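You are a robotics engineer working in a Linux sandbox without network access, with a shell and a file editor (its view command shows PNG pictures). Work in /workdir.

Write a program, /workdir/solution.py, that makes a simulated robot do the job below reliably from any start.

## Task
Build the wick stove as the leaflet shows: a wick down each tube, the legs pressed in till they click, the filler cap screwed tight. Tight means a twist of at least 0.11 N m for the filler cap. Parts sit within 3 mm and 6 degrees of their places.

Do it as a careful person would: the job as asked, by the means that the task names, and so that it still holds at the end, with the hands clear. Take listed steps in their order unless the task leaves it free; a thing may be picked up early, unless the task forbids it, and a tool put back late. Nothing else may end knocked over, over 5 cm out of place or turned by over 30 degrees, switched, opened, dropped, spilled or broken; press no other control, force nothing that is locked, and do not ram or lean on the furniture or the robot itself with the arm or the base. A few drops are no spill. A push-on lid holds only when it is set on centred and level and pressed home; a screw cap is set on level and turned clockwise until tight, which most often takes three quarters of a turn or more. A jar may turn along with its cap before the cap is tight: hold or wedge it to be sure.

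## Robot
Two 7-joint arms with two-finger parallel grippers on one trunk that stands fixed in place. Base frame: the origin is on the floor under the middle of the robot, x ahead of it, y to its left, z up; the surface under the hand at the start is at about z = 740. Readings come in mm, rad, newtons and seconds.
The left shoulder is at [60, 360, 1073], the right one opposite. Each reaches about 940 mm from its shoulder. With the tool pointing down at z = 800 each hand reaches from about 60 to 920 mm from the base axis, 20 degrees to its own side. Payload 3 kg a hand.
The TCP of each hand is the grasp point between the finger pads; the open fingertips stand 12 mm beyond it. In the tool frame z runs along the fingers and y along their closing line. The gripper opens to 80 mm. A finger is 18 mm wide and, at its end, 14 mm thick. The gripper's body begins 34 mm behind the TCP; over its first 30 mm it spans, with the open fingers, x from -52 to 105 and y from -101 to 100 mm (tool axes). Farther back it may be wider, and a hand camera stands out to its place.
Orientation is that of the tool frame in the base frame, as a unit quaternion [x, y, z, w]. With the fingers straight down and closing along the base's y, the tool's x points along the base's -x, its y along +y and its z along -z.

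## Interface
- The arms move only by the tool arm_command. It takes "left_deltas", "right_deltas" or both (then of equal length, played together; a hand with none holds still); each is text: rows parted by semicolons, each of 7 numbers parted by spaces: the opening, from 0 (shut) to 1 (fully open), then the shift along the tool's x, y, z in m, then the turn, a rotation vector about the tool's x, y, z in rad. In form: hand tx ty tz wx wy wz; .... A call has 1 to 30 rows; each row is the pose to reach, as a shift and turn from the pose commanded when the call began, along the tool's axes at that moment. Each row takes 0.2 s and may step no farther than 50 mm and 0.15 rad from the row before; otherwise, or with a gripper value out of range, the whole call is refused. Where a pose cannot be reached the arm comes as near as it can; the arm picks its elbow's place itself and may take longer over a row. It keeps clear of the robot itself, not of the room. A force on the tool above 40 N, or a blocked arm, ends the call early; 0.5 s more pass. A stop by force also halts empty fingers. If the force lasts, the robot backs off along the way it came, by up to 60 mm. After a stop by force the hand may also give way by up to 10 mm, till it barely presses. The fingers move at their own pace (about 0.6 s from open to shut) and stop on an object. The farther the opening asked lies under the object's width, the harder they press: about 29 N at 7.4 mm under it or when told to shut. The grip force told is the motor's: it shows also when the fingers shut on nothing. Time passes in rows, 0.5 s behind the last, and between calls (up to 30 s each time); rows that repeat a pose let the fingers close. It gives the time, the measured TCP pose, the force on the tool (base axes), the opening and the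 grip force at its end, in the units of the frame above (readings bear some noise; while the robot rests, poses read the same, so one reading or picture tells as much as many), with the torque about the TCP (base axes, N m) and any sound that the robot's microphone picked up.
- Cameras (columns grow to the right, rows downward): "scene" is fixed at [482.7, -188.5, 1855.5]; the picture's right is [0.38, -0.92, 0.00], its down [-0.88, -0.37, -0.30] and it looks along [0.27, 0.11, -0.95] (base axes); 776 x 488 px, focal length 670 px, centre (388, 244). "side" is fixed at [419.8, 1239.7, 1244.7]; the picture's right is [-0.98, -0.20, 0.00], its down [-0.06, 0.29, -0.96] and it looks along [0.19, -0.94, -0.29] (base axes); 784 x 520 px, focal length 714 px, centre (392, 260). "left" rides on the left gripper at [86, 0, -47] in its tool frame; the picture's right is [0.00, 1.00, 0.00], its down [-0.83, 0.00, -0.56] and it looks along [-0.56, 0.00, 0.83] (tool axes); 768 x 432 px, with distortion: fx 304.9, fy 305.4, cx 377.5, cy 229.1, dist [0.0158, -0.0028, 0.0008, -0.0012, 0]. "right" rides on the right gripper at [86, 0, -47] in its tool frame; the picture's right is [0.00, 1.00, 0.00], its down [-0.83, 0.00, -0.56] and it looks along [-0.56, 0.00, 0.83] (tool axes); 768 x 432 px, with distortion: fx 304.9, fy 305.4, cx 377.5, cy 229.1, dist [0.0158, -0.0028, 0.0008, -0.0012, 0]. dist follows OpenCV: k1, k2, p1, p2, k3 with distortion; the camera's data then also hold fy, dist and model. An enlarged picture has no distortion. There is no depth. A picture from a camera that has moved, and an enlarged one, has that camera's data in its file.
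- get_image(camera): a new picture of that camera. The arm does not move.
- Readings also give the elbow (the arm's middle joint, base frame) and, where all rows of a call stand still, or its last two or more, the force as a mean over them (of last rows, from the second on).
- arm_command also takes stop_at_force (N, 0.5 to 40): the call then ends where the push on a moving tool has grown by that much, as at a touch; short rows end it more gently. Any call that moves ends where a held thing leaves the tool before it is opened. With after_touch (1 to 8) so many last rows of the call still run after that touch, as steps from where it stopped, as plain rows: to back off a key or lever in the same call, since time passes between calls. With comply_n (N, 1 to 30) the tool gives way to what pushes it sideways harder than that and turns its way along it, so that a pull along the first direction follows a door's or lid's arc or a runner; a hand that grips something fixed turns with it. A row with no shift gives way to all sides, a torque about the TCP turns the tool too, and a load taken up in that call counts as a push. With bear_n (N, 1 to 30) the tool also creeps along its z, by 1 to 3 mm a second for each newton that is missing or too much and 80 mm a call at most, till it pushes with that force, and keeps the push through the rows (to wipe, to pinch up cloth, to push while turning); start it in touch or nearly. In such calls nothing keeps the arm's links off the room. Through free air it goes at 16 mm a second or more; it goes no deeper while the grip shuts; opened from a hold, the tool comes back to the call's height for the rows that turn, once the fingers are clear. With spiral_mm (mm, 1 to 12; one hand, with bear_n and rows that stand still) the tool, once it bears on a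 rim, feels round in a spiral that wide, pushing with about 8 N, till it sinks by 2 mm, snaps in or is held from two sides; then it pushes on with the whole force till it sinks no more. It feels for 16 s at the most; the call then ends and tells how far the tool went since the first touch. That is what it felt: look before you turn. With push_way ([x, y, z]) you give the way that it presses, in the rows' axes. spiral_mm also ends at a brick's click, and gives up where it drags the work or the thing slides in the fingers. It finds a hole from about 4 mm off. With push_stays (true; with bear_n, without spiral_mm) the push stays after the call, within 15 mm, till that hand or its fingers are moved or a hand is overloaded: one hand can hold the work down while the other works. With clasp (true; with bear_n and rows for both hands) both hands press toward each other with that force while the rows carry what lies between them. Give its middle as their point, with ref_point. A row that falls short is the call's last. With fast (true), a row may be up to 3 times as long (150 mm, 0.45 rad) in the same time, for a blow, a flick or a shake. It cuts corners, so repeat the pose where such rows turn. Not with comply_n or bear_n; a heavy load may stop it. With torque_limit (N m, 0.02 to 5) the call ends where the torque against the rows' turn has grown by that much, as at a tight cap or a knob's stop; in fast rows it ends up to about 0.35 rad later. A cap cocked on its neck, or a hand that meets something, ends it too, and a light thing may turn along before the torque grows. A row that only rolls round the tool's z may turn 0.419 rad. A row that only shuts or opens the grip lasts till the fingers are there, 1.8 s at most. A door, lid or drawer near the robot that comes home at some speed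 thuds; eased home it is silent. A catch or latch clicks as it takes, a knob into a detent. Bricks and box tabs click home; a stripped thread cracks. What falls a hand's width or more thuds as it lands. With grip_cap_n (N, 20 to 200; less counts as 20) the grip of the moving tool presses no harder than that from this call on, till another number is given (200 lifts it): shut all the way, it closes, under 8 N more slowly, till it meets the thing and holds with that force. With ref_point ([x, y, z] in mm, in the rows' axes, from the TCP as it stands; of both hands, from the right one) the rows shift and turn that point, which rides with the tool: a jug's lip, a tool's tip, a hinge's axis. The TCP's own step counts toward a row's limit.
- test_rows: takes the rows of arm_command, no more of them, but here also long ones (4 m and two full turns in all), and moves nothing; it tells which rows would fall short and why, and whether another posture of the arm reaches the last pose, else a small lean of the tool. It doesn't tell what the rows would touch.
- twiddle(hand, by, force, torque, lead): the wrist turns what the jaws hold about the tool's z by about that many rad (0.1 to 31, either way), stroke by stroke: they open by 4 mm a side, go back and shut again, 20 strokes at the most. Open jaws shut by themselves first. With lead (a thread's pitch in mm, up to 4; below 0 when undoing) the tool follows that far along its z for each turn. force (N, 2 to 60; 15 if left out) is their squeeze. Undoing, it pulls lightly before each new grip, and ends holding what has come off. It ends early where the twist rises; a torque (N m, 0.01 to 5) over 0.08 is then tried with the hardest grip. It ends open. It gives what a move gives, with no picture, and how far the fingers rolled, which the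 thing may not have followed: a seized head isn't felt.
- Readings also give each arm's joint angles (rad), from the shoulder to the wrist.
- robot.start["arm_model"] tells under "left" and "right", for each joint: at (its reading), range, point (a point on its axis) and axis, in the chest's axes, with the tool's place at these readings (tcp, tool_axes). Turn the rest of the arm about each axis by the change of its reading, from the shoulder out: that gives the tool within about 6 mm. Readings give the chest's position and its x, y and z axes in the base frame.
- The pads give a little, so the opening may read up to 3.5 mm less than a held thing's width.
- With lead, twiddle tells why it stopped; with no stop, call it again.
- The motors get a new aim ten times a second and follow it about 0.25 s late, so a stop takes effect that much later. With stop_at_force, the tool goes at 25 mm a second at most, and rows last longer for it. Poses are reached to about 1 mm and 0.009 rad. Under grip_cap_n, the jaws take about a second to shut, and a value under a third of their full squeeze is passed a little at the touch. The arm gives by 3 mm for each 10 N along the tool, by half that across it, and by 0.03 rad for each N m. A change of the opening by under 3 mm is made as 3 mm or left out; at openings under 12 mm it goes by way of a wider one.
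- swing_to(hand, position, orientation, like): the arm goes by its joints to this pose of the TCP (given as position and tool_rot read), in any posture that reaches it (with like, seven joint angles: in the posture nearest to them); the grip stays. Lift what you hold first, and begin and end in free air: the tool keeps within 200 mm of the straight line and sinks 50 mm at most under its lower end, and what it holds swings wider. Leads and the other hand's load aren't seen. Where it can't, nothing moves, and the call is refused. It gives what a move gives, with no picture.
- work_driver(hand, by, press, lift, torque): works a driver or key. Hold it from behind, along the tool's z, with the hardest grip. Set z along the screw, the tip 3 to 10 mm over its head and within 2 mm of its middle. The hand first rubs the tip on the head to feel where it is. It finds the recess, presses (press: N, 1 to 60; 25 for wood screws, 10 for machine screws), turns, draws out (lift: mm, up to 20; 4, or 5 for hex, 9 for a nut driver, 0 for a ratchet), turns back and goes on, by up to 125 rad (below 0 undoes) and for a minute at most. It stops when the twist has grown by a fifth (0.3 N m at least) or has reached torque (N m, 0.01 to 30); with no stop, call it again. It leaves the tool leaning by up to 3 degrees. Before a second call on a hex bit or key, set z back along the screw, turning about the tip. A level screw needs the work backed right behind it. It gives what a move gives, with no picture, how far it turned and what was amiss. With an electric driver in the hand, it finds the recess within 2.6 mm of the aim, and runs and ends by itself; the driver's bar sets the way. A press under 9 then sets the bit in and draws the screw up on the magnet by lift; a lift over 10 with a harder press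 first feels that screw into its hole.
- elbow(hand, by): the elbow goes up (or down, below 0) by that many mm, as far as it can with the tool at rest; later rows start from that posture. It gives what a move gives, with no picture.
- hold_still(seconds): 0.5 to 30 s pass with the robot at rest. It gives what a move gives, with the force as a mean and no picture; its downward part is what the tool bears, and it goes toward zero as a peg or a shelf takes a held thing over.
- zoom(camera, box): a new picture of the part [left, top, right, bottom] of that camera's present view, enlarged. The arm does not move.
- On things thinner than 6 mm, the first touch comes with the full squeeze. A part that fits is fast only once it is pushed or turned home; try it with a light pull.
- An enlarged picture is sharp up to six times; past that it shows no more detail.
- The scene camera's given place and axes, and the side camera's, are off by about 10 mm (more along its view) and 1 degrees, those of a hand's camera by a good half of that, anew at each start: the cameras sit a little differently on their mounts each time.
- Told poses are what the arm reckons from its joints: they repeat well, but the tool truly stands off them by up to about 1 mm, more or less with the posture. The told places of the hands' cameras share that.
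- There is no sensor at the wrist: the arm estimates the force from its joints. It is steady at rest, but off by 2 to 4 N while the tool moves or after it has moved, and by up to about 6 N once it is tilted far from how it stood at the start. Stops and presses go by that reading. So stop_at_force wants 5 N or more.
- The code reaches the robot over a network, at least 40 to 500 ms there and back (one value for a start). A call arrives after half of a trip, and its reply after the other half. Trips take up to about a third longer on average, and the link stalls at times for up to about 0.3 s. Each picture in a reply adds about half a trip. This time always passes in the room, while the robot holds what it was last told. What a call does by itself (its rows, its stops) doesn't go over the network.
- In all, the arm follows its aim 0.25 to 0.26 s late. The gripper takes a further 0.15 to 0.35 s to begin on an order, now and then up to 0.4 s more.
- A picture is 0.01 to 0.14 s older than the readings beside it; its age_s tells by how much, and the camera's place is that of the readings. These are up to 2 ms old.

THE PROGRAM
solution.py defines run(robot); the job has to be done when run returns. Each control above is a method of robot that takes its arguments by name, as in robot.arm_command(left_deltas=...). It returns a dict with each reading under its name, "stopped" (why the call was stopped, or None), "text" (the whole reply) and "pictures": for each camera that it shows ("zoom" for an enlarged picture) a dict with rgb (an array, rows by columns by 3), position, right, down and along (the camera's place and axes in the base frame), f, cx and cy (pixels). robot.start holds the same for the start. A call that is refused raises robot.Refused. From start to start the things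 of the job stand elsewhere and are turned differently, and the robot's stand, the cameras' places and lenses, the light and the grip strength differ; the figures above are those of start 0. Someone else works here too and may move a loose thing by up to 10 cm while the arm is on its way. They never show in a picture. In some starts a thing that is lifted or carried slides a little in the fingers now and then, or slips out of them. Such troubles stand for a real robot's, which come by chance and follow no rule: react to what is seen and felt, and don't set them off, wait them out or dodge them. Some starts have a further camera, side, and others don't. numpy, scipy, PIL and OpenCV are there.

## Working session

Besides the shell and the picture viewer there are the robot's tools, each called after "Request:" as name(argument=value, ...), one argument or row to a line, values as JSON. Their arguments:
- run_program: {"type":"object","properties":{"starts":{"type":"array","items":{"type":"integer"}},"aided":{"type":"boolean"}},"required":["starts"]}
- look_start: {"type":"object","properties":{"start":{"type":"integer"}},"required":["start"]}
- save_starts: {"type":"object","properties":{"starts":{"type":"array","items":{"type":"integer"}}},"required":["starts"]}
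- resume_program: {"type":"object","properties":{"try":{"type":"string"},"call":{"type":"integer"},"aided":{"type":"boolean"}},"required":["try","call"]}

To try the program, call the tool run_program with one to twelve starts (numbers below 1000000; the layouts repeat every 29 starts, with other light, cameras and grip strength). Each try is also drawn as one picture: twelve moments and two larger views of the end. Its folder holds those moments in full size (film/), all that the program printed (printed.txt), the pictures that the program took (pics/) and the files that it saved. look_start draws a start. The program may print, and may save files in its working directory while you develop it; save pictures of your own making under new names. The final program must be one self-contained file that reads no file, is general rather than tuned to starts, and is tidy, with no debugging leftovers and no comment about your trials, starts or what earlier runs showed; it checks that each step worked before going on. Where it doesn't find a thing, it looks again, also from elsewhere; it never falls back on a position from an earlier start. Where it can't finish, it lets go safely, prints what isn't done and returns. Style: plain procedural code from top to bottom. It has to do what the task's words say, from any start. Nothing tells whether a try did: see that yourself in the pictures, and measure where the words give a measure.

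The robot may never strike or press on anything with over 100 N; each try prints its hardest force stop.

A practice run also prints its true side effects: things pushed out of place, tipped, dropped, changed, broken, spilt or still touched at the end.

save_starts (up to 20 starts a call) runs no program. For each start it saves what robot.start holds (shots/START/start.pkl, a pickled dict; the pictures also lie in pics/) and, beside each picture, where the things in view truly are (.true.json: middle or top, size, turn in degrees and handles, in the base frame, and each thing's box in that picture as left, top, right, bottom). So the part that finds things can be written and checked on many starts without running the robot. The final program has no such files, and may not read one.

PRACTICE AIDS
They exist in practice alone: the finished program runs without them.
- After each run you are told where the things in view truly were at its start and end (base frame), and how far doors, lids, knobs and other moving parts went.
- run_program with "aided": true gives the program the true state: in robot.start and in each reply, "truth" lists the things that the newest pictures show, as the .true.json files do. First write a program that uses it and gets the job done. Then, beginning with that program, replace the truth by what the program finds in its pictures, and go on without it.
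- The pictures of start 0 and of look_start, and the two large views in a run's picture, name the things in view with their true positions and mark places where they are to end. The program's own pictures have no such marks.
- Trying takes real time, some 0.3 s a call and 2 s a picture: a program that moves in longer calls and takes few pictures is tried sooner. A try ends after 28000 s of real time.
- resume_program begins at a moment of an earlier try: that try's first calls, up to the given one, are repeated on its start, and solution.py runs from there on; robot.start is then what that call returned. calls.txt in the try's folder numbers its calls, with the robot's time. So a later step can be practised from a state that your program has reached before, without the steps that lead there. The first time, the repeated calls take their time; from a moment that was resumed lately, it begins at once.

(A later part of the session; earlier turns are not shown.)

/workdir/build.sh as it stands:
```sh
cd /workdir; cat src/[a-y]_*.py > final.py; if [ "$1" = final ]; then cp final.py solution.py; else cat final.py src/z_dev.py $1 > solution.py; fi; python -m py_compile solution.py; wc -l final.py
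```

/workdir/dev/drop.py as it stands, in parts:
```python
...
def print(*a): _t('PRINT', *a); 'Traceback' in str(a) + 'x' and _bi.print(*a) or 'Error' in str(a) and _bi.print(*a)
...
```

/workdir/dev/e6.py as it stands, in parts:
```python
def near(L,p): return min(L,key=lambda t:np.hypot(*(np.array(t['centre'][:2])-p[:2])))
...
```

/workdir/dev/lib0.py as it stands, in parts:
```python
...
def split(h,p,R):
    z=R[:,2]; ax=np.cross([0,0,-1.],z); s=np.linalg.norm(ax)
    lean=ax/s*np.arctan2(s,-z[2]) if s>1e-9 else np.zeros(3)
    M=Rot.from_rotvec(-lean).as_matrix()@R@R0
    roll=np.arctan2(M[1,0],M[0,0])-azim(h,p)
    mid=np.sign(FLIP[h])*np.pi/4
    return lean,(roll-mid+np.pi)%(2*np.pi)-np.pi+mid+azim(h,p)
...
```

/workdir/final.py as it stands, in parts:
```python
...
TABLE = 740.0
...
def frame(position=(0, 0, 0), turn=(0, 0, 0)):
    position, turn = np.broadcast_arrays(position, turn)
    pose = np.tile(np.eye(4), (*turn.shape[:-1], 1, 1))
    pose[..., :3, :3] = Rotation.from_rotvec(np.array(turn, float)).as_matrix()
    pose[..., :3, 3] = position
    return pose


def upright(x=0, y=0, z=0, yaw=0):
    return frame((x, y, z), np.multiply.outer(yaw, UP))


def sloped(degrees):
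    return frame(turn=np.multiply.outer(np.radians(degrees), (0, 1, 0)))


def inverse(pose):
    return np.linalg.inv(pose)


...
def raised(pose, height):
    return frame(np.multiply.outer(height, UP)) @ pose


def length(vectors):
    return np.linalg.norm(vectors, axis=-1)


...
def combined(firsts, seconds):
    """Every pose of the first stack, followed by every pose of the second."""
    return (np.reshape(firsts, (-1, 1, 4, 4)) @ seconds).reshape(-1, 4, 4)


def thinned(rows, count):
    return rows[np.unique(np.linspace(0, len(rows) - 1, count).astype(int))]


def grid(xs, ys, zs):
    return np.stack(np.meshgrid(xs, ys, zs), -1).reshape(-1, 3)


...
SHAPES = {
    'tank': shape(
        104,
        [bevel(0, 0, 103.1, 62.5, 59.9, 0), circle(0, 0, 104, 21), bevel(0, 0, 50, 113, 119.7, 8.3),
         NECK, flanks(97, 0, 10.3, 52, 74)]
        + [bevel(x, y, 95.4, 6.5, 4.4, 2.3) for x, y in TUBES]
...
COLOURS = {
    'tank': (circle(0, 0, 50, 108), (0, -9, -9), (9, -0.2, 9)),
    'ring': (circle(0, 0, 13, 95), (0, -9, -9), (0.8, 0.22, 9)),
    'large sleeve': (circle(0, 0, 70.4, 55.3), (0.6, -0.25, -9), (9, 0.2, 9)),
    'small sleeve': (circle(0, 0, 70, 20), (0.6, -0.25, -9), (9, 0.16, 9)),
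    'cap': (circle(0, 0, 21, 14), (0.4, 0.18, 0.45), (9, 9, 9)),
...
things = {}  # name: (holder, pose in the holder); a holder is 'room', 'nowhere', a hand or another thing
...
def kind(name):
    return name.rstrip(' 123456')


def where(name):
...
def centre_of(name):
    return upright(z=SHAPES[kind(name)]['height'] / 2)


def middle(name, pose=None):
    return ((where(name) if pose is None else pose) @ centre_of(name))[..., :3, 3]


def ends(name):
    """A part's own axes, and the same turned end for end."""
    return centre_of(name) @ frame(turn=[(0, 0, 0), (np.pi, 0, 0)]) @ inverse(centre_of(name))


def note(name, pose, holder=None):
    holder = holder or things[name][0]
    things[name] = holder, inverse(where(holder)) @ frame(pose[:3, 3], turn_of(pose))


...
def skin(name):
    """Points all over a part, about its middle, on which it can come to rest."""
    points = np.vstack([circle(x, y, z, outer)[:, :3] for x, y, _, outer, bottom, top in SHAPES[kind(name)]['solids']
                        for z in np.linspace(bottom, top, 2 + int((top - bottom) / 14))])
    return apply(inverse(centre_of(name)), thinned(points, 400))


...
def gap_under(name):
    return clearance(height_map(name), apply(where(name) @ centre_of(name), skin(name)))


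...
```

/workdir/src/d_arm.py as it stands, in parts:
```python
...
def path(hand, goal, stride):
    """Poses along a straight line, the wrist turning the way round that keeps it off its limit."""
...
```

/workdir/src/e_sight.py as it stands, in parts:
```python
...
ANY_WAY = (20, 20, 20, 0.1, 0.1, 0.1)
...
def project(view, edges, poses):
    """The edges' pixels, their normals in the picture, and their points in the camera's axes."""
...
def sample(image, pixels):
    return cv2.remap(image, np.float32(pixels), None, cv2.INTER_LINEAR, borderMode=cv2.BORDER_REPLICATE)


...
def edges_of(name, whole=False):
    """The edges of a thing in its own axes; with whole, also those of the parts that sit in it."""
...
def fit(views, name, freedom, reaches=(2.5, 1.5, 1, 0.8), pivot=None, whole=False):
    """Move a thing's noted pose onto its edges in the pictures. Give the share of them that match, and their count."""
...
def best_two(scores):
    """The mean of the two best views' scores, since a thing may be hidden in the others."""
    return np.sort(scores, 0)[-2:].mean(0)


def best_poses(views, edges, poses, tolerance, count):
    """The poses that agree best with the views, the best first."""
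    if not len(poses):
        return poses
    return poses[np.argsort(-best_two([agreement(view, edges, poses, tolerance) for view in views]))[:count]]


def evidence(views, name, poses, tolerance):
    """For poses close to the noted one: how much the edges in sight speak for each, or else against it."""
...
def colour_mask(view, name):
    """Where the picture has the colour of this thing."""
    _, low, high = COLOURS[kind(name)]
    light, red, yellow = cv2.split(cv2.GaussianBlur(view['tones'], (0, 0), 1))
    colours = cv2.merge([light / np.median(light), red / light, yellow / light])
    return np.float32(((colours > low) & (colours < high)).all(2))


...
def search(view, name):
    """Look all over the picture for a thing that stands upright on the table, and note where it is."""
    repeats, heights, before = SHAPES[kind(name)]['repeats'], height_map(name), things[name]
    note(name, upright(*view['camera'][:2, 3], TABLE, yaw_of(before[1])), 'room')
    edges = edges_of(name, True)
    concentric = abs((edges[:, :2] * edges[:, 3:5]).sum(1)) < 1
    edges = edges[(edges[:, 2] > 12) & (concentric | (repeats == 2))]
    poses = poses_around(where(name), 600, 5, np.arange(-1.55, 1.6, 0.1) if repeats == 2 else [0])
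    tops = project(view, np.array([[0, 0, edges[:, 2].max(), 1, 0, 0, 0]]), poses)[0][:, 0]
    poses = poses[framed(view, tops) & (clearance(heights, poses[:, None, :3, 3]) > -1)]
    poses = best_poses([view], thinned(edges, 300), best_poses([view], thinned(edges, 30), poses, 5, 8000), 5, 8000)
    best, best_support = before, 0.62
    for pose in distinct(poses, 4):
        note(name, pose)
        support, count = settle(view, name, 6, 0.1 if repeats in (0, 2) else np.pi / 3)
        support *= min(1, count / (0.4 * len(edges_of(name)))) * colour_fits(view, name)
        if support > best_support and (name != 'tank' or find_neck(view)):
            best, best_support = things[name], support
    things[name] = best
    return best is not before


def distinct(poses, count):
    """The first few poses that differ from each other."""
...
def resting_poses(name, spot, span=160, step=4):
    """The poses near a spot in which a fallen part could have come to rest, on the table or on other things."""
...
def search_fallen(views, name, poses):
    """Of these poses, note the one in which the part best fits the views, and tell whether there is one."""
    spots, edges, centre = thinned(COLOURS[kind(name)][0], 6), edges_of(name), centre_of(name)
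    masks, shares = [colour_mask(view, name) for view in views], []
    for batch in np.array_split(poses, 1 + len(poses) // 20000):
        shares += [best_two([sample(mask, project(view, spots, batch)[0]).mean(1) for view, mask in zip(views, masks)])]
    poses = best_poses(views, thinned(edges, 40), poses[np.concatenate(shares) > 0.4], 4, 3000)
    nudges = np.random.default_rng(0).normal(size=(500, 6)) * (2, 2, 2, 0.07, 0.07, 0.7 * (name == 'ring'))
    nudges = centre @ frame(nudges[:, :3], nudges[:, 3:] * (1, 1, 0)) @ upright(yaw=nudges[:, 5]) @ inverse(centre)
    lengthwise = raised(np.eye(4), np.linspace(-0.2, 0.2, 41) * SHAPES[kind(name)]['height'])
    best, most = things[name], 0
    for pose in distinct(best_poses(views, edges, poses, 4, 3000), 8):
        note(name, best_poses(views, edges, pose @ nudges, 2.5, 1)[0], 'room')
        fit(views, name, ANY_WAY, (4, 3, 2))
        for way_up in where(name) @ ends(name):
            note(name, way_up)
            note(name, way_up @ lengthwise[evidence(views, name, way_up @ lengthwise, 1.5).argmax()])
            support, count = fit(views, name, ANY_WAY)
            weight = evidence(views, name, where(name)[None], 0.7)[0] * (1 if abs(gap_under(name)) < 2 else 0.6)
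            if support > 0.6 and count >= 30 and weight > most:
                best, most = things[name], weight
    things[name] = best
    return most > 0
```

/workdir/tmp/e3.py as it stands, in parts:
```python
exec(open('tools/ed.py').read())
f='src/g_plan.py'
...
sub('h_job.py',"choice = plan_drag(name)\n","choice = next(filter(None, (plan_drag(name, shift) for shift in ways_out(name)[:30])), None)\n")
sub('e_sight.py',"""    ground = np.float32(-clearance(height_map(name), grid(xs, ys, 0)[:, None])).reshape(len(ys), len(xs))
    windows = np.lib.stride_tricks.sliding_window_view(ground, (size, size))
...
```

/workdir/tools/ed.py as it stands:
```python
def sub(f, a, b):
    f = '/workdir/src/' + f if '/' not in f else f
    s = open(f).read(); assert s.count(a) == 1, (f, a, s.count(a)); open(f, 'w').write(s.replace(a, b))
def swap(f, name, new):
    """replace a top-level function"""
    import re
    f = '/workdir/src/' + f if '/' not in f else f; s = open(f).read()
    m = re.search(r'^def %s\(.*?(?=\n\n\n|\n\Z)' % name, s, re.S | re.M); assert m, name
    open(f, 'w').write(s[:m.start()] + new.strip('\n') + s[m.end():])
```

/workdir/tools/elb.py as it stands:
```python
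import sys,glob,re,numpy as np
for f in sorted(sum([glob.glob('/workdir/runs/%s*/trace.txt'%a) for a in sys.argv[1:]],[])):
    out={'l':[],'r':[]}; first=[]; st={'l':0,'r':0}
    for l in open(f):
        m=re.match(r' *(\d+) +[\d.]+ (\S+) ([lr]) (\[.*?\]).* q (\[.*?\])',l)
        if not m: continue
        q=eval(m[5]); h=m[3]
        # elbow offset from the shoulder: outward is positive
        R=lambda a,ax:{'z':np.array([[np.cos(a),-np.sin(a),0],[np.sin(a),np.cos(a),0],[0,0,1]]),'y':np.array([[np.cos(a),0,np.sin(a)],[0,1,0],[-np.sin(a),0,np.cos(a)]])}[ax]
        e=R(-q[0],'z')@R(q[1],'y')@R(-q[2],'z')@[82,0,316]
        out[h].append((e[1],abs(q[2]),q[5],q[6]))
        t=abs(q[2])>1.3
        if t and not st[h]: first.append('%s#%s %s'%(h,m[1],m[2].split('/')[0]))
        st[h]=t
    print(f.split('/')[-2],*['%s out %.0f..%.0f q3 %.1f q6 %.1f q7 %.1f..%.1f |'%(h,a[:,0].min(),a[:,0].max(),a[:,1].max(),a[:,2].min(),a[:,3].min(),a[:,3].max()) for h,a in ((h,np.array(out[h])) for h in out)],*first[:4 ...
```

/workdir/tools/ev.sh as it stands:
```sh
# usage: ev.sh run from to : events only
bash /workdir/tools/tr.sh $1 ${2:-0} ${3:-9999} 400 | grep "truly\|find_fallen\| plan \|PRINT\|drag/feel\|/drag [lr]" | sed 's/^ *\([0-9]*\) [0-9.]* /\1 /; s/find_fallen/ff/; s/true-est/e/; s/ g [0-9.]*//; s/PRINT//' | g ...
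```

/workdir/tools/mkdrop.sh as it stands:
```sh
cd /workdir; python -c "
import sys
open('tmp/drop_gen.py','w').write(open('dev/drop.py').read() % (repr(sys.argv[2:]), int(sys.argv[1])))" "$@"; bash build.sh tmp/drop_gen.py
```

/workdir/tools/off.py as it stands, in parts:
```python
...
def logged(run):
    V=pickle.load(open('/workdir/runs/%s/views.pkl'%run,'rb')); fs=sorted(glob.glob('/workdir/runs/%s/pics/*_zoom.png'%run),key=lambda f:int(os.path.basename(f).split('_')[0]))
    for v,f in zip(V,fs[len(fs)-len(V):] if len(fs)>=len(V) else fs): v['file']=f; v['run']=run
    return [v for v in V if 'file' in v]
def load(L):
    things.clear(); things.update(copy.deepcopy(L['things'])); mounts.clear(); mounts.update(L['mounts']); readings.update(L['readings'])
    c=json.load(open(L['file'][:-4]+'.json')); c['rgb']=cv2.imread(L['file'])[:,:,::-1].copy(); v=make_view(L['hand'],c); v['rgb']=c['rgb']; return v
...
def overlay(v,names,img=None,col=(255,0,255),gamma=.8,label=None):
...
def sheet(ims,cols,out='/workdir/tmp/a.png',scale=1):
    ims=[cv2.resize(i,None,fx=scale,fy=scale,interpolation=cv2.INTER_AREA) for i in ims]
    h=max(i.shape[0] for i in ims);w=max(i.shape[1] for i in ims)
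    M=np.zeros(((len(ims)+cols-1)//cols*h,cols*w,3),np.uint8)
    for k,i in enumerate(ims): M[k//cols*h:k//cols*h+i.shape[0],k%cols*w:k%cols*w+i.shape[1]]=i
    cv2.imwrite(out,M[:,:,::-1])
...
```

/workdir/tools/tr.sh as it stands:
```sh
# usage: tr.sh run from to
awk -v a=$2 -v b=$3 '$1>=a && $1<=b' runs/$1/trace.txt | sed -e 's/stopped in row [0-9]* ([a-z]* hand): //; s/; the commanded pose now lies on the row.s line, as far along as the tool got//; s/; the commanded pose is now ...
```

```bash
cd /workdir && cat > tmp/fs.py <<'E'
exec(open('tools/off.py').read())
import re
def cases(pats):
  for run in sorted(sum([glob.glob('runs/%s*'%p) for p in pats],[])):
    run=run[5:]
    if not os.path.exists('runs/%s/views.pkl'%run): continue
    V=logged(run); tr=None; seen=[]
    for l in open('runs/%s/trace.txt'%run):
        if ' truly ' in l: tr=eval(l.split('truly')[1])
        m=re.match(r' *(\d+) .*search_fallen ([a-z ]+\d?) [01]\.0',l)
        if m and tr:
            c=np.array(tr[0][0]); t=tr[0][1]; tr=None
            if any(length(c-s)<30 for s in seen): continue
            seen.append(c); I=[i for i,L in enumerate(V) if L['n']<=int(m[1])][-4:]; I=[i for i in I if 'views_of' in V[i]['stack']]
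            yield run,int(m[1]),m[2],c,t,[V[i] for i in I]
if __name__=='__main__':
  for run,n,name,c,t,Ls in cases(sys.argv[1:]):
    views=[load(L) for L in Ls]; spot=np.r_[middle(name)[:2],TABLE]
    if abs(spot-c)[:2].max()>160: continue
    t0=time.time(); ok=search_fallen(views,name,resting_poses(name,spot))
    print(run,n,name,c,t,ok,ok and (middle(name)-c).round(),'%.0fs'%(time.time()-t0),flush=True)
E
python tmp/fs.py 018 019 020 > tmp/fs0.txt 2>&1 &
python - <<'E'
import time; time.sleep(3)
exec(open('tools/ed.py').read())
sub('e_sight.py',"""    for pose in distinct(best_poses(views, edges, poses, 4, 3000), 8):
        note(name, best_poses(views, edges, pose @ nudges, 2.5, 1)[0], 'room')
""","""    poses = combined(distinct(best_poses(views, edges, poses, 4, 6000), 60), nudges)
    for pose in distinct(best_poses(views, edges, poses, 2, len(poses)), 8):
        note(name, pose, 'room')
""")
sub('e_sight.py',"> 0.4], 4, 3000)","> 0.4], 4, 6000)")
E
python tmp/fs.py 018 019 020 > tmp/fs1.txt 2>&1; wait; cat tmp/fs0.txt; cut -d']' -f2- tmp/fs1.txt
```

```text
018_start41 75 cap [610. 108. 756.] 90 True [0. 1. 1.] 18s
018_start41 352 leg 2 [ 726. -134.  746.] 90 True [-0. -0. -0.] 24s
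018_start41 462 ring [713.  30. 914.] 13 False False 45s
018_start42 74 cap [656.   2. 801.] 0 True [-0. -1. -0.] 19s
018_start42 204 wick 2 [624.  78. 744.] 90 False False 16s
018_start43 72 cap [685. -84. 801.] 180 True [ 1. -1. -0.] 19s
018_start43 1363 ring [742. -30. 914.] 13 False False 38s
019_start41 290 cap [579. 293. 751.] 180 True [ 0.  0. -0.] 26s
019_start43 76 cap [599. -35. 751.] 180 True [ 1.  0. -1.] 29s
020_start3 73 cap [662.  95. 751.] 180 True [-1. -2.  2.] 26s
020_start3 226 wick 1 [675.  -9. 794.] 90 False False 18s
020_start4 256 small sleeve [729.  21. 826.] 0 True [-1. -0. -0.] 32s
020_start4 314 leg 1 [ 658. -186.  745.] 90 True [-2. -0.  1.] 21s
 90 True [0. 1. 1.] 21s
 90 True [-0. -0. -0.] 25s
 13 False False 51s
 0 True [-0. -1. -0.] 22s
 90 False False 15s
 180 True [ 1. -1. -0.] 20s
 13 False False 54s
 180 True [ 0.  0. -0.] 27s
 180 True [ 1.  0. -1.] 31s
 180 True [ 0. -1. -0.] 24s
 90 True [-0. -1.  0.] 19s
 0 True [-1. -0. -0.] 34s
 90 True [-2. -0.  1.] 22s
```

```bash
cd /workdir && cat > tmp/r9.py <<'E'
__name__='x'; exec(open('tmp/fs.py').read())
ims=[]
for run,n,name,c,t,Ls in cases(['018']):
    if name not in ('ring','wick 2'): continue
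    views=[load(L) for L in Ls]; spot=np.r_[middle(name)[:2],TABLE]
    P=resting_poses(name,spot); near=length(middle(name,P)-c)<12
    print(name,len(P),near.sum(),np.unique(np.degrees(np.arccos(P[near][:,2,2])).round()))
    if name=='ring':
        Q=combined(frame(c+grid(*[(-4,0,4)]*3)),combined(combined(upright(yaw=np.radians(range(0,360,20))),sloped([t])),upright(yaw=np.radians(range(0,120,10)))))@inverse(centre_of(name))
    else: Q=P[near]
    print(search_fallen(views,name,Q),middle(name),gap_under(name),fit(views,name,ANY_WAY))
    ims+=[overlay(v,[name]) for v in views[:3]]
sheet(ims,3,scale=.6)
E
python tmp/r9.py
```

```text
ring 1234676 873 [  0.   7.  15.  23.  30.  38.  45.  52. 135. 142. 150. 157. 165. 173. 180.]
True [713.58  28.36 914.03] 1.556150154796228 (np.float64(0.8067860508953817), 1061)
wick 2 575235 876 [ 68.  75.  90. 105. 112.]
True [624.5   78.09 745.9 ] 0.6544015022134317 (np.float64(0.7651515151515151), 132)
ring 1222796 772 [  0.   7.  15.  23.  30.  38.  45.  52. 135. 142. 150. 157. 165. 173. 180.]
True [740.35 -29.36 914.29] 0.7288607153298017 (np.float64(0.7864945382323734), 1007)
```

View /workdir/tmp/a.png

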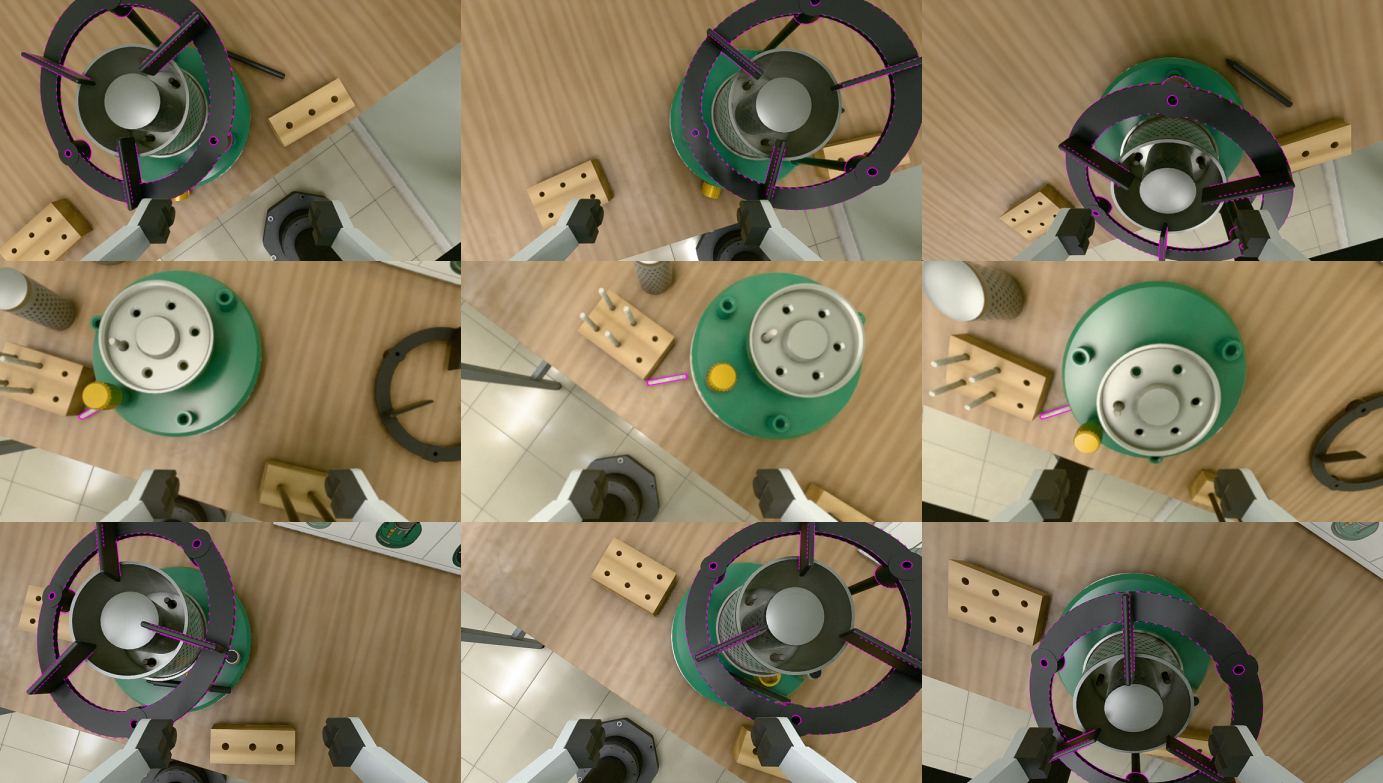

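```bash
cd /workdir && cat > tmp/r9.py <<'E'
__name__='x'; exec(open('tmp/fs.py').read())
for run,n,name,c,t,Ls in cases(['018_start42']):
    if name!='wick 2': continue
    views=[load(L) for L in Ls]; spot=np.r_[middle(name)[:2],TABLE]
    P=resting_poses(name,spot); spots, edges = thinned(COLOURS[kind(name)][0], 6), edges_of(name)
    masks=[colour_mask(v,name) for v in views]
    sh=np.concatenate([best_two([sample(m, project(v, spots, b)[0]).mean(1) for v, m in zip(views, masks)]) for b in np.array_split(P,40)])
    P=P[sh>.4]; print(len(P))
    for tol in (4,3,2):
        Q=best_poses(views,thinned(edges,40),P,tol,6000); Q=best_poses(views,edges,Q,tol,6000); D=np.array(distinct(Q,200)); d=length(middle(name,D)-c)+30*abs(D[:,2,2])
        print(tol,np.nonzero(d<15)[0],middle(name,D[:8]).round().tolist())
        R=combined(D[:60],centre_of(name)@frame(*np.split(np.random.default_rng(0).normal(size=(500,6))*(2,2,2,.07,.07,0),2,1))@inverse(centre_of(name)))
        D=np.array(distinct(best_poses(views,edges,R,2,len(R)),60)); d=length(middle(name,D)-c)+30*abs(D[:,2,2]); print('  ',np.nonzero(d<15)[0],middle(name,D[:8]).round().tolist())
E
python tmp/r9.py
```

```text
197021
4 [84] [[744.0, -102.0, 820.0], [744.0, -102.0, 820.0], [688.0, 10.0, 820.0], [688.0, 10.0, 820.0], [692.0, 2.0, 840.0], [692.0, 2.0, 840.0], [740.0, -90.0, 840.0], [808.0, 6.0, 817.0]]
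   [] [[744.0, -105.0, 818.0], [742.0, -106.0, 817.0], [745.0, -102.0, 824.0], [688.0, 11.0, 821.0], [688.0, 10.0, 822.0], [694.0, 3.0, 842.0], [811.0, 5.0, 815.0], [694.0, 1.0, 845.0]]
3 [16 56] [[744.0, -102.0, 820.0], [744.0, -102.0, 820.0], [688.0, 10.0, 820.0], [688.0, 10.0, 820.0], [692.0, 2.0, 840.0], [740.0, -90.0, 840.0], [692.0, 2.0, 840.0], [808.0, 6.0, 817.0]]
   [ 7 29] [[744.0, -105.0, 818.0], [742.0, -106.0, 817.0], [745.0, -102.0, 824.0], [688.0, 11.0, 821.0], [688.0, 10.0, 822.0], [694.0, 3.0, 842.0], [811.0, 5.0, 815.0], [623.0, 78.0, 746.0]]
2 [  4  13 102 129 159] [[688.0, 10.0, 820.0], [688.0, 10.0, 820.0], [744.0, -102.0, 820.0], [692.0, 2.0, 840.0], [624.0, 78.0, 744.0], [692.0, 2.0, 840.0], [744.0, -102.0, 820.0], [808.0, 6.0, 817.0]]
   [ 7 28] [[744.0, -105.0, 818.0], [742.0, -106.0, 817.0], [745.0, -102.0, 824.0], [688.0, 11.0, 821.0], [688.0, 10.0, 822.0], [694.0, 3.0, 842.0], [811.0, 5.0, 815.0], [623.0, 78.0, 746.0]]
```

```bash
cd /workdir && python - <<'E'
exec(open('tools/ed.py').read())
swap('e_sight.py','distinct','''def distinct(name, poses, count):
    """The first few poses of a thing that differ in where its middle is or how its axis lies."""
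    chosen, middles, axes, left = [], middle(name, poses), poses[:, :3, 2], np.ones(len(poses), bool)
    while left.any() and len(chosen) < count:
        chosen.append(left.argmax())
        left &= length(middles - middles[chosen[-1]]) + 30 * length(np.cross(axes, axes[chosen[-1]])) > 10
    return poses[chosen]


def concentric(edges):
    """Which edges look the same however their thing is turned about its axis."""
    return abs((edges[:, :2] * edges[:, 3:5]).sum(1)) < 1
''')
sub('e_sight.py',"""    concentric = abs((edges[:, :2] * edges[:, 3:5]).sum(1)) < 1
    edges = edges[(edges[:, 2] > 12) & (concentric | (repeats == 2))]
""","""    edges = edges[(edges[:, 2] > 12) & (concentric(edges) | (repeats == 2))]
""")
sub('e_sight.py',"distinct(poses, 4)","distinct(name, poses, 4, 15)")
sub('e_sight.py',"def distinct(name, poses, count):","def distinct(name, poses, count, spacing=10):")
sub('e_sight.py',"axes[chosen[-1]])) > 10","axes[chosen[-1]])) > spacing")
swap('e_sight.py','search_fallen','''def likely_poses(views, name, poses):
    """Sift these poses of a part by colour, then by edges, down to a handful."""
    spots, edges, centre = thinned(COLOURS[kind(name)][0], 6), edges_of(name), centre_of(name)
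    masks, shares = [colour_mask(view, name) for view in views], []
    for batch in np.array_split(poses, 1 + len(poses) // 20000):
        shares += [best_two([sample(mask, project(view, spots, batch)[0]).mean(1) for view, mask in zip(views, masks)])]
    edges, tolerance = edges[concentric(edges)], 1.7 + length(skin(name)).max() / 30
    poses = best_poses(views, thinned(edges, 40), poses[np.concatenate(shares) > 0.4], tolerance, 6000)
    poses = distinct(name, best_poses(views, edges, poses, tolerance, 6000), 40)
    nudges = np.random.default_rng(0).normal(size=(2, 400, 3))
    nudges = centre @ frame(2 * nudges[0], nudges[1] * (0.07, 0.07, 0)) @ inverse(centre)
    poses = combined(poses, combined(nudges, ends(name)))
    return distinct(name, best_poses(views, edges, poses, 0.6 * tolerance, len(poses)), 10)


def search_fallen(views, name, poses):
    """Of these poses, note the one in which the part best fits the views, and tell whether there is one."""
    lengthwise = raised(np.eye(4), np.linspace(-0.2, 0.2, 41) * SHAPES[kind(name)]['height'])
    variants = combined(lengthwise, upright(yaw=np.radians(range(0, 120 if name == 'ring' else 1, 2))))
    best, most = things[name], 0
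    for pose in likely_poses(views, name, poses):
        note(name, pose, 'room')
        fit(views, name, ANY_WAY, (4, 3, 2))
        for way_up in where(name) @ ends(name):
            note(name, way_up)
            note(name, way_up @ variants[evidence(views, name, way_up @ variants, 1.5).argmax()])
            support, count = fit(views, name, ANY_WAY)
            weight = evidence(views, name, where(name)[None], 0.7)[0] * (1 if abs(gap_under(name)) < 2 else 0.6)
            if support > 0.6 and count >= 30 and weight > most:
                best, most = things[name], weight
    things[name] = best
    return most > 0
''')
E
python tmp/fs.py 018 > tmp/fs0.txt 2>&1 & python tmp/fs.py 019 020 > tmp/fs1.txt 2>&1; wait; cat tmp/fs0.txt tmp/fs1.txt
```

```text
018_start41 75 cap [610. 108. 756.] 90 True [0. 1. 1.] 24s
018_start41 352 leg 2 [ 726. -134.  746.] 90 True [-0. -0. -0.] 29s
018_start41 462 ring [713.  30. 914.] 13 True [ 1. -2.  0.] 64s
018_start42 74 cap [656.   2. 801.] 0 True [-0. -1. -0.] 27s
018_start42 204 wick 2 [624.  78. 744.] 90 True [1. 0. 2.] 21s
018_start43 72 cap [685. -84. 801.] 180 True [ 1. -1. -0.] 27s
018_start43 1363 ring [742. -30. 914.] 13 True [-2.  1.  0.] 65s
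019_start41 290 cap [579. 293. 751.] 180 True [ 0.  0. -0.] 33s
019_start43 76 cap [599. -35. 751.] 180 True [ 1.  0. -1.] 38s
020_start3 73 cap [662.  95. 751.] 180 True [ 0. -1. -0.] 34s
020_start3 226 wick 1 [675.  -9. 794.] 90 True [-0. -1.  0.] 25s
020_start4 256 small sleeve [729.  21. 826.] 0 True [-1. -0. -0.] 46s
020_start4 314 leg 1 [ 658. -186.  745.] 90 False False 26s
```

```bash
cd /workdir && cat > tmp/r9.py <<'E'
__name__='x'; exec(open('tmp/fs.py').read())
for run,n,name,c,t,Ls in cases(['020_start4']):
    if name!='leg 1': continue
    views=[load(L) for L in Ls]; spot=np.r_[middle(name)[:2],TABLE]
    P=resting_poses(name,spot); spots, edges = thinned(COLOURS[kind(name)][0], 6), edges_of(name)
    masks=[colour_mask(v,name) for v in views]
    sh=np.concatenate([best_two([sample(m, project(v, spots, b)[0]).mean(1) for v, m in zip(views, masks)]) for b in np.array_split(P,40)])
    for th in (.4,.6):
      for tol in (4,3,2):
        Q=best_poses(views,thinned(edges,40),P[sh>th],tol,6000); Q=best_poses(views,edges,Q,tol,6000); D=np.array(distinct(name,Q,200)); d=length(middle(name,D)-c)+30*abs(D[:,2,2])
        print(th,tol,np.nonzero(d<25)[0],end=' ')
        R=combined(D[:40],centre_of(name)@frame(*np.split(np.random.default_rng(0).normal(size=(500,6))*(2,2,2,.07,.07,0),2,1))@inverse(centre_of(name)))
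        D=np.array(distinct(name,best_poses(views,edges,R,.6*tol,len(R)),60)); d=length(middle(name,D)-c)+30*abs(D[:,2,2]); print('  ',np.nonzero(d<25)[0],middle(name,D[:10]).round().astype(int).tolist())
E
python tmp/r9.py
```

```text
0.4 4 [ 2 39]    [ 1  4 30 34 57] [[693, 112, 795], [652, -190, 744], [687, 114, 792], [714, -129, 848], [653, -185, 746], [654, -99, 850], [614, -142, 792], [655, -184, 801], [645, -179, 806], [688, -121, 851]]
0.4 3 [ 2 21]    [ 0  7 30 31] [[654, -185, 748], [693, 112, 795], [714, -129, 848], [613, -142, 791], [644, -178, 804], [685, 115, 793], [658, -62, 862], [652, -190, 744], [655, -184, 801], [692, -29, 859]]
0.4 2 [ 1 10 90]    [ 1 27 34 39] [[661, -52, 867], [656, -186, 746], [670, -111, 859], [613, -142, 791], [644, -178, 804], [692, 113, 793], [658, -62, 862], [654, -181, 804], [690, -31, 861], [634, -159, 846]]
0.6 4 [  2  27 150]    [ 1  3 30 33] [[693, 112, 795], [652, -190, 744], [687, 114, 792], [653, -185, 746], [654, -99, 850], [614, -142, 792], [655, -184, 801], [645, -179, 806], [654, -185, 767], [683, -190, 792]]
0.6 3 [  2  16 149 159]    [ 0  4 18 23] [[654, -185, 748], [613, -142, 791], [644, -178, 804], [693, 112, 795], [652, -190, 744], [655, -184, 801], [685, 115, 793], [651, -184, 769], [684, -188, 796], [658, -183, 793]]
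0.6 2 [  1   6  60 194]    [ 1 18 25 30 58] [[661, -52, 867], [656, -186, 746], [613, -142, 791], [644, -178, 804], [636, -171, 802], [692, 113, 793], [655, -184, 801], [684, -188, 796], [651, -184, 769], [654, -184, 807]]
```

```bash
cd /workdir && cat > tmp/r9.py <<'E'
__name__='x'; exec(open('tmp/fs.py').read())
for run,n,name,c,t,Ls in cases(['020_start4']):
    if name!='leg 1': continue
    views=[load(L) for L in Ls]; spot=np.r_[middle(name)[:2],TABLE]
    D=likely_poses(views,name,resting_poses(name,spot)); print(middle(name,D).round().tolist())
    f=fit
    def fit(*a):
        r=f(*a)
        if length(middle(name)-c)<25: print(middle(name)-c,where(name)[:3,2],r,evidence(views, name, where(name)[None], 0.7))
        return r
    likely_poses=lambda *a:D
    print(search_fallen(views,name,D))
E
python tmp/r9.py
```

```text
[[688.0, 114.0, 793.0], [655.0, -187.0, 745.0], [714.0, -131.0, 844.0], [695.0, 112.0, 795.0], [655.0, -183.0, 801.0], [702.0, -126.0, 850.0], [655.0, -101.0, 849.0], [683.0, -120.0, 848.0], [681.0, -115.0, 872.0], [692.0, -30.0, 862.0]]
[-2.23 -0.29  1.12] [ 0.95 -0.31  0.02] (np.float64(0.6118421052631579), 152) [38.97]
[-2.35  0.12 -1.49] [ 0.95 -0.3  -0.03] (np.float64(0.5970149253731343), 134) [42.04]
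[ 9.81 -3.74 -0.46] [-0.94  0.33  0.04] (np.float64(0.4838709677419355), 155) [7.7]
False
```

```bash
cd /workdir && sed -i 's/if support > 0.6 and count >= 30/if support > 0.55 and count >= 30/' src/e_sight.py && bash tools/mkdrop.sh 2 cap 'wick 1' 'small sleeve' 'leg 1'
```

```text
1429 final.py
```

Request:
run_program(
  starts=[43,6,7,8,9,10],
  aided=true,
)

```text
start 43: the program ran to its end; ended at 688 s after 190 calls; force stops 0; side effects: none; picture: runs/021_start43/film.png
truly, at the start (base frame, mm): stove tank middle [837.0, -42.0, 792.0], turned -6.0 degrees; cotton wick middle [700.0, 224.0, 777.0], turned -89.0 degrees; cotton wick middle [740.0, 225.0, 777.0], turned -89.0 degrees; cotton wick middle [701.0, 184.0, 777.0], turned -89.0 degrees; cotton wick middle [741.0, 185.0, 777.0], turned -89.0 degrees; cotton wick middle [701.0, 144.0, 777.0], turned -89.0 degrees; cotton wick middle [741.0, 145.0, 777.0], turned -89.0 degrees; small burner sleeve middle [704.0, 386.0, 776.0], turned -5.0 degrees; large burner sleeve middle [869.0, 368.0, 775.0], turned 21.0 degrees; pan ring middle [839.0, -304.0, 755.0], turned -176.0 degrees; filler cap middle [560.0, -6.0, 751.0], turned 99.0 degrees; stove leg middle [592.0, -155.0, 811.0], turned -75.0 degrees; stove leg middle [604.0, -198.0, 811.0], turned -75.0 degrees; stove leg middle [616.0, -242.0, 811.0], turned -75.0 degrees; leg block middle [604.0, -198.0, 755.0], turned -75.0 degrees; wick block middle [721.0, 185.0, 753.0], turned -89.0 degrees
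truly, at the end (base frame, mm): stove tank middle [738.0, -32.0, 792.0], turned -1.0 degrees; cotton wick middle [700.0, 224.0, 777.0], turned -89.0 degrees; cotton wick middle [740.0, 225.0, 777.0], turned -89.0 degrees; cotton wick middle [701.0, 184.0, 777.0], turned -89.0 degrees; cotton wick middle [741.0, 185.0, 777.0], turned -89.0 degrees; cotton wick middle [701.0, 144.0, 777.0], turned -89.0 degrees; cotton wick middle [741.0, 145.0, 777.0], turned -89.0 degrees; small burner sleeve middle [704.0, 386.0, 776.0], turned -5.0 degrees; large burner sleeve middle [869.0, 368.0, 775.0], turned 21.0 degrees; pan ring middle [839.0, -304.0, 755.0], turned -176.0 degrees; filler cap middle [628.0, -112.0, 756.0], turned 128.0 degrees; stove leg middle [592.0, -155.0, 811.0], turned -75.0 degrees; stove leg middle [604.0, -199.0, 811.0], turned -75.0 degrees; stove leg middle [616.0, -242.0, 811.0], turned -75.0 degrees; leg block middle [604.0, -199.0, 755.0], turned -75.0 degrees; wick block middle [721.0, 185.0, 753.0], turned -89.0 degrees
 | #63 cap N d N N GIVE UP

start 6: the program ran to its end; ended at 2019 s after 605 calls; force stops 0; side effects: none; picture: runs/021_start6/film.png
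truly, at the start (base frame, mm): stove tank middle [779.0, 65.0, 792.0], turned -92.0 degrees; cotton wick middle [574.0, 328.0, 777.0], turned -93.0 degrees; cotton wick middle [614.0, 325.0, 777.0], turned -93.0 degrees; cotton wick middle [571.0, 288.0, 777.0], turned -93.0 degrees; cotton wick middle [611.0, 285.0, 777.0], turned -93.0 degrees; cotton wick middle [569.0, 248.0, 777.0], turned -93.0 degrees; cotton wick middle [609.0, 245.0, 777.0], turned -93.0 degrees; small burner sleeve middle [898.0, 300.0, 776.0], turned 144.0 degrees; large burner sleeve middle [771.0, 416.0, 775.0], turned -8.0 degrees; pan ring middle [808.0, -213.0, 755.0], turned 5.0 degrees; filler cap middle [547.0, -161.0, 751.0], turned 5.0 degrees; stove leg middle [612.0, -136.0, 811.0], turned -88.0 degrees; stove leg middle [613.0, -181.0, 811.0], turned -88.0 degrees; stove leg middle [615.0, -226.0, 811.0], turned -88.0 degrees; wick block middle [591.0, 287.0, 753.0], turned -93.0 degrees; leg block middle [613.0, -181.0, 755.0], turned -88.0 degrees
truly, at the end (base frame, mm): stove tank middle [706.0, 19.0, 792.0], turned -114.0 degrees; cotton wick middle [723.0, 56.0, 822.0], turned -129.0 degrees; cotton wick middle [613.0, 325.0, 777.0], turned -93.0 degrees; cotton wick middle [571.0, 287.0, 777.0], turned -93.0 degrees; cotton wick middle [611.0, 285.0, 777.0], turned -93.0 degrees; cotton wick middle [569.0, 248.0, 777.0], turned -93.0 degrees; cotton wick middle [609.0, 245.0, 778.0], turned -93.0 degrees; small burner sleeve middle [706.0, 19.0, 871.0], turned 135.0 degrees; large burner sleeve middle [771.0, 416.0, 775.0], turned -8.0 degrees; pan ring middle [808.0, -213.0, 755.0], turned 5.0 degrees; filler cap middle [618.0, 58.0, 823.0], turned 9.0 degrees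; stove leg middle [720.0, 64.0, 847.0], turned -58.0 degrees; stove leg middle [613.0, -181.0, 811.0], turned -88.0 degrees; stove leg middle [615.0, -226.0, 811.0], turned -88.0 degrees; wick block middle [591.0, 286.0, 753.0], turned -93.0 degrees; leg block middle [613.0, -181.0, 755.0], turned -88.0 degrees
 | #56 cap seated | #192 wick 1 seated | #282 small sleeve seated | #339 leg 1 N N GIVE UP

start 7: the program ran to its end; ended at 1164 s after 442 calls; force stops 0; side effects: none; picture: runs/021_start7/film.png
truly, at the start (base frame, mm): stove tank middle [824.0, 74.0, 792.0], turned -97.0 degrees; cotton wick middle [646.0, 381.0, 777.0], turned -95.0 degrees; cotton wick middle [686.0, 378.0, 777.0], turned -95.0 degrees; cotton wick middle [642.0, 341.0, 777.0], turned -95.0 degrees; cotton wick middle [682.0, 338.0, 777.0], turned -95.0 degrees; cotton wick middle [639.0, 301.0, 777.0], turned -95.0 degrees; cotton wick middle [679.0, 298.0, 777.0], turned -95.0 degrees; small burner sleeve middle [766.0, 355.0, 776.0], turned 164.0 degrees; large burner sleeve middle [911.0, 340.0, 775.0], turned -120.0 degrees; pan ring middle [815.0, -239.0, 755.0], turned 64.0 degrees; filler cap middle [621.0, 138.0, 751.0], turned 159.0 degrees; stove leg middle [617.0, -16.0, 811.0], turned -91.0 degrees; stove leg middle [616.0, -61.0, 811.0], turned -91.0 degrees; stove leg middle [615.0, -106.0, 811.0], turned -91.0 degrees; wick block middle [662.0, 339.0, 753.0], turned -95.0 degrees; leg block middle [616.0, -61.0, 755.0], turned -91.0 degrees
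truly, at the end (base frame, mm): stove tank middle [791.0, 1.0, 792.0], turned -124.0 degrees; cotton wick middle [646.0, 381.0, 777.0], turned -95.0 degrees; cotton wick middle [686.0, 378.0, 777.0], turned -95.0 degrees; cotton wick middle [642.0, 341.0, 777.0], turned -95.0 degrees; cotton wick middle [682.0, 338.0, 777.0], turned -95.0 degrees; cotton wick middle [639.0, 301.0, 777.0], turned -95.0 degrees; cotton wick middle [773.0, 38.0, 821.0], turned -105.0 degrees; small burner sleeve middle [791.0, 1.0, 871.0], turned -102.0 degrees; large burner sleeve middle [911.0, 340.0, 775.0], turned -120.0 degrees; pan ring middle [815.0, -239.0, 755.0], turned 64.0 degrees; filler cap middle [711.0, 55.0, 823.0], turned 147.0 degrees; stove leg middle [617.0, -16.0, 811.0], turned -92.0 degrees; stove leg middle [616.0, -61.0, 811.0], turned -92.0 degrees; stove leg middle [706.0, -40.0, 856.0], turned 13.0 degrees; wick block middle [662.0, 339.0, 753.0], turned -95.0 degrees; leg block middle [616.0, -61.0, 755.0], turned -92.0 degrees
 | #50 cap seated | #158 wick 1 seated | #273 small sleeve seated | #348 leg 1 r seated

start 8: the program ran to its end; ended at 1260 s after 446 calls; force stops 0; side effects: none; picture: runs/021_start8/film.png
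truly, at the start (base frame, mm): stove tank middle [796.0, 69.0, 792.0], turned -98.0 degrees; cotton wick middle [698.0, 342.0, 777.0], turned -94.0 degrees; cotton wick middle [737.0, 339.0, 777.0], turned -94.0 degrees; cotton wick middle [695.0, 302.0, 777.0], turned -94.0 degrees; cotton wick middle [735.0, 299.0, 777.0], turned -94.0 degrees; cotton wick middle [692.0, 262.0, 777.0], turned -94.0 degrees; cotton wick middle [732.0, 260.0, 777.0], turned -94.0 degrees; small burner sleeve middle [703.0, 449.0, 776.0], turned 174.0 degrees; large burner sleeve middle [942.0, 330.0, 775.0], turned 179.0 degrees; pan ring middle [827.0, -246.0, 755.0], turned -55.0 degrees; filler cap middle [592.0, 357.0, 751.0], turned -98.0 degrees; stove leg middle [611.0, -186.0, 811.0], turned -92.0 degrees; stove leg middle [609.0, -231.0, 811.0], turned -92.0 degrees; stove leg middle [608.0, -276.0, 811.0], turned -92.0 degrees; leg block middle [609.0, -231.0, 755.0], turned -92.0 degrees; wick block middle [715.0, 301.0, 753.0], turned -94.0 degrees
truly, at the end (base frame, mm): stove tank middle [699.0, 18.0, 792.0], turned -99.0 degrees; cotton wick middle [697.0, 342.0, 777.0], turned -94.0 degrees; cotton wick middle [737.0, 339.0, 777.0], turned -94.0 degrees; cotton wick middle [695.0, 302.0, 777.0], turned -94.0 degrees; cotton wick middle [735.0, 300.0, 777.0], turned -94.0 degrees; cotton wick middle [691.0, 262.0, 777.0], turned -95.0 degrees; cotton wick middle [731.0, -8.0, 821.0], turned -100.0 degrees; small burner sleeve middle [700.0, 17.0, 871.0], turned -98.0 degrees; large burner sleeve middle [942.0, 330.0, 775.0], turned 179.0 degrees; pan ring middle [827.0, -246.0, 755.0], turned -55.0 degrees; filler cap middle [603.0, 33.0, 823.0], turned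 -104.0 degrees; stove leg middle [611.0, -186.0, 811.0], turned -92.0 degrees; stove leg middle [609.0, -231.0, 811.0], turned -92.0 degrees; stove leg middle [639.0, -56.0, 856.0], turned -77.0 degrees; leg block middle [609.0, -231.0, 755.0], turned -92.0 degrees; wick block middle [715.0, 301.0, 753.0], turned -94.0 degrees
 | #58 cap seated | #199 wick 1 seated | #268 small sleeve seated | #378 leg 1 seated

start 9: the program ran to its end; ended at 1868 s after 632 calls; force stops 0; side effects: stove leg on the floor; picture: runs/021_start9/film.png
truly, at the start (base frame, mm): stove tank middle [805.0, 71.0, 792.0], turned -80.0 degrees; cotton wick middle [677.0, 335.0, 777.0], turned -91.0 degrees; cotton wick middle [716.0, 334.0, 777.0], turned -91.0 degrees; cotton wick middle [676.0, 295.0, 777.0], turned -91.0 degrees; cotton wick middle [716.0, 294.0, 777.0], turned -91.0 degrees; cotton wick middle [675.0, 255.0, 777.0], turned -91.0 degrees; cotton wick middle [715.0, 254.0, 777.0], turned -91.0 degrees; small burner sleeve middle [624.0, 428.0, 776.0], turned -8.0 degrees; large burner sleeve middle [924.0, 309.0, 775.0], turned -12.0 degrees; pan ring middle [847.0, -273.0, 755.0], turned 75.0 degrees; filler cap middle [734.0, -108.0, 751.0], turned 102.0 degrees; stove leg middle [608.0, -163.0, 811.0], turned -106.0 degrees; stove leg middle [596.0, -206.0, 811.0], turned -106.0 degrees; stove leg middle [584.0, -249.0, 811.0], turned -106.0 degrees; leg block middle [596.0, -206.0, 755.0], turned -106.0 degrees; wick block middle [696.0, 294.0, 753.0], turned -91.0 degrees
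truly, at the end (base frame, mm): stove tank middle [697.0, 59.0, 792.0], turned -119.0 degrees; cotton wick middle [676.0, 335.0, 777.0], turned -91.0 degrees; cotton wick middle [716.0, 334.0, 777.0], turned -91.0 degrees; cotton wick middle [676.0, 295.0, 777.0], turned -91.0 degrees; cotton wick middle [715.0, 294.0, 777.0], turned -91.0 degrees; cotton wick middle [675.0, 255.0, 777.0], turned -91.0 degrees; cotton wick middle [717.0, 95.0, 821.0], turned -139.0 degrees; small burner sleeve middle [697.0, 58.0, 871.0], turned -11.0 degrees; large burner sleeve middle [924.0, 309.0, 775.0], turned -12.0 degrees; pan ring middle [847.0, -273.0, 755.0], turned 75.0 degrees; filler cap middle [612.0, 106.0, 823.0], turned 140.0 degrees; stove leg middle [608.0, -163.0, 811.0], turned -106.0 degrees; stove leg middle [596.0, -206.0, 811.0], turned -106.0 degrees; stove leg middle [299.0, 412.0, 6.0], turned 32.0 degrees; wick block middle [696.0, 294.0, 753.0], turned -91.0 degrees; leg block middle [596.0, -206.0, 755.0], turned -106.0 degrees
 | #56 cap seated | #206 wick 1 seated | #269 small sleeve seated | #360 leg 1 N N GIVE UP

start 10: the program ran to its end; ended at 996 s after 301 calls; force stops 0; side effects: none; picture: runs/021_start10/film.png
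truly, at the start (base frame, mm): stove tank middle [771.0, 2.0, 792.0], turned -79.0 degrees; cotton wick middle [701.0, 284.0, 777.0], turned -93.0 degrees; cotton wick middle [740.0, 282.0, 777.0], turned -93.0 degrees; cotton wick middle [699.0, 244.0, 777.0], turned -93.0 degrees; cotton wick middle [738.0, 242.0, 777.0], turned -93.0 degrees; cotton wick middle [697.0, 204.0, 777.0], turned -93.0 degrees; cotton wick middle [737.0, 202.0, 777.0], turned -93.0 degrees; small burner sleeve middle [656.0, 371.0, 776.0], turned -80.0 degrees; large burner sleeve middle [917.0, 240.0, 775.0], turned 99.0 degrees; pan ring middle [877.0, -316.0, 755.0], turned 89.0 degrees; filler cap middle [683.0, -252.0, 751.0], turned -81.0 degrees; stove leg middle [604.0, -198.0, 811.0], turned -90.0 degrees; stove leg middle [604.0, -243.0, 811.0], turned -90.0 degrees; stove leg middle [604.0, -288.0, 811.0], turned -90.0 degrees; leg block middle [604.0, -243.0, 755.0], turned -90.0 degrees; wick block middle [719.0, 243.0, 753.0], turned -93.0 degrees
truly, at the end (base frame, mm): stove tank middle [701.0, -29.0, 792.0], turned -85.0 degrees; cotton wick middle [701.0, 284.0, 777.0], turned -93.0 degrees; cotton wick middle [740.0, 282.0, 777.0], turned -93.0 degrees; cotton wick middle [699.0, 244.0, 777.0], turned -93.0 degrees; cotton wick middle [738.0, 242.0, 777.0], turned -93.0 degrees; cotton wick middle [697.0, 204.0, 777.0], turned -93.0 degrees; cotton wick middle [737.0, 202.0, 777.0], turned -93.0 degrees; small burner sleeve middle [656.0, 371.0, 776.0], turned -80.0 degrees; large burner sleeve middle [917.0, 240.0, 775.0], turned 99.0 degrees; pan ring middle [877.0, -316.0, 755.0], turned 89.0 degrees; filler cap middle [626.0, -145.0, 756.0], turned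 -33.0 degrees; stove leg middle [604.0, -198.0, 811.0], turned -90.0 degrees; stove leg middle [604.0, -243.0, 811.0], turned -90.0 degrees; stove leg middle [604.0, -288.0, 811.0], turned -90.0 degrees; leg block middle [604.0, -243.0, 755.0], turned -90.0 degrees; wick block middle [719.0, 243.0, 753.0], turned -93.0 degrees
 | #54 cap N N GIVE UP
```

```bash
cd /workdir && bash tools/ev.sh 021_start43 60 200; bash tools/ev.sh 021_start10 50 400; grep -h "HANDOVER" runs/021*/trace.txt | cut -c1-80; python tools/elb.py 021; cat > tmp/r9.py <<'E'
__name__='x'; exec(open('tmp/fs.py').read())
ims=[]
for run,n,name,c,t,Ls in cases(['021_start43','021_start10']):
    print(run,n); views=[load(L) for L in Ls]; ims+=[overlay(v,[]) for v in views]
sheet(ims,4,scale=.5)
E
python tmp/r9.py
```

```text
63  DROP cap
66 truly [([628,-113,756],90)]
174  the cap is nowhere to be seen
183 pick/drag/feel l [612,-99,777] F [1,-0,-0] w 0.0 STOP force
184 pick/drag l [547,-60,775] F [2,-0,-0] w 0.0 
190  no hand gets at the cap
190  no hand gets at the cap
190  cpu 422 s,74 views
54  DROP cap
57 truly [([626,-145,756],90)]
165  the cap is nowhere to be seen
166 truly [([626,-145,756],90)]
282  the cap is nowhere to be seen
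301  cpu 649 s,123 views
308  793.0   plan small sleeve left tilt 180 HANDOVER tank [1.0] 0.4s
411 1080.0   plan leg 1 left tilt -90 HANDOVER tank [1.0] 0.4s
228  594.8   plan wick 1 right tilt -105 HANDOVER tank [-1.0, 1.0] 0.5s
337  944.1   plan small sleeve left tilt -90 HANDOVER tank [1.0] 0.3s
118  339.8   plan cap right tilt 180 HANDOVER tank [1.0] 0.3s
021_start10 l out -179..50 q3 0.8 q6 -0.1 q7 -3.5..-0.1 | r out -179..46 q3 0.9 q6 -0.1 q7 -3.5..-0.1 |
021_start43 l out -218..54 q3 0.9 q6 -0.2 q7 -3.3..-0.2 | r out -213..31 q3 0.8 q6 -0.1 q7 -3.6..0.5 |
021_start6 l out -163..54 q3 0.8 q6 -0.2 q7 -3.7..-0.2 | r out -248..58 q3 1.1 q6 -0.2 q7 -3.6..0.5 |
021_start7 l out -189..33 q3 0.8 q6 -0.2 q7 -3.7..0.5 | r out -198..25 q3 0.7 q6 -0.1 q7 -3.6..0.5 |
021_start8 l out -147..105 q3 0.8 q6 -0.2 q7 -3.4..1.2 | r out -217..117 q3 1.3 q6 -0.1 q7 -3.5..1.2 |
021_start9 l out -179..71 q3 0.9 q6 -0.2 q7 -3.5..0.5 | r out -198..49 q3 0.8 q6 -0.2 q7 -3.6..-0.0 |
021_start10 74
021_start43 83
```

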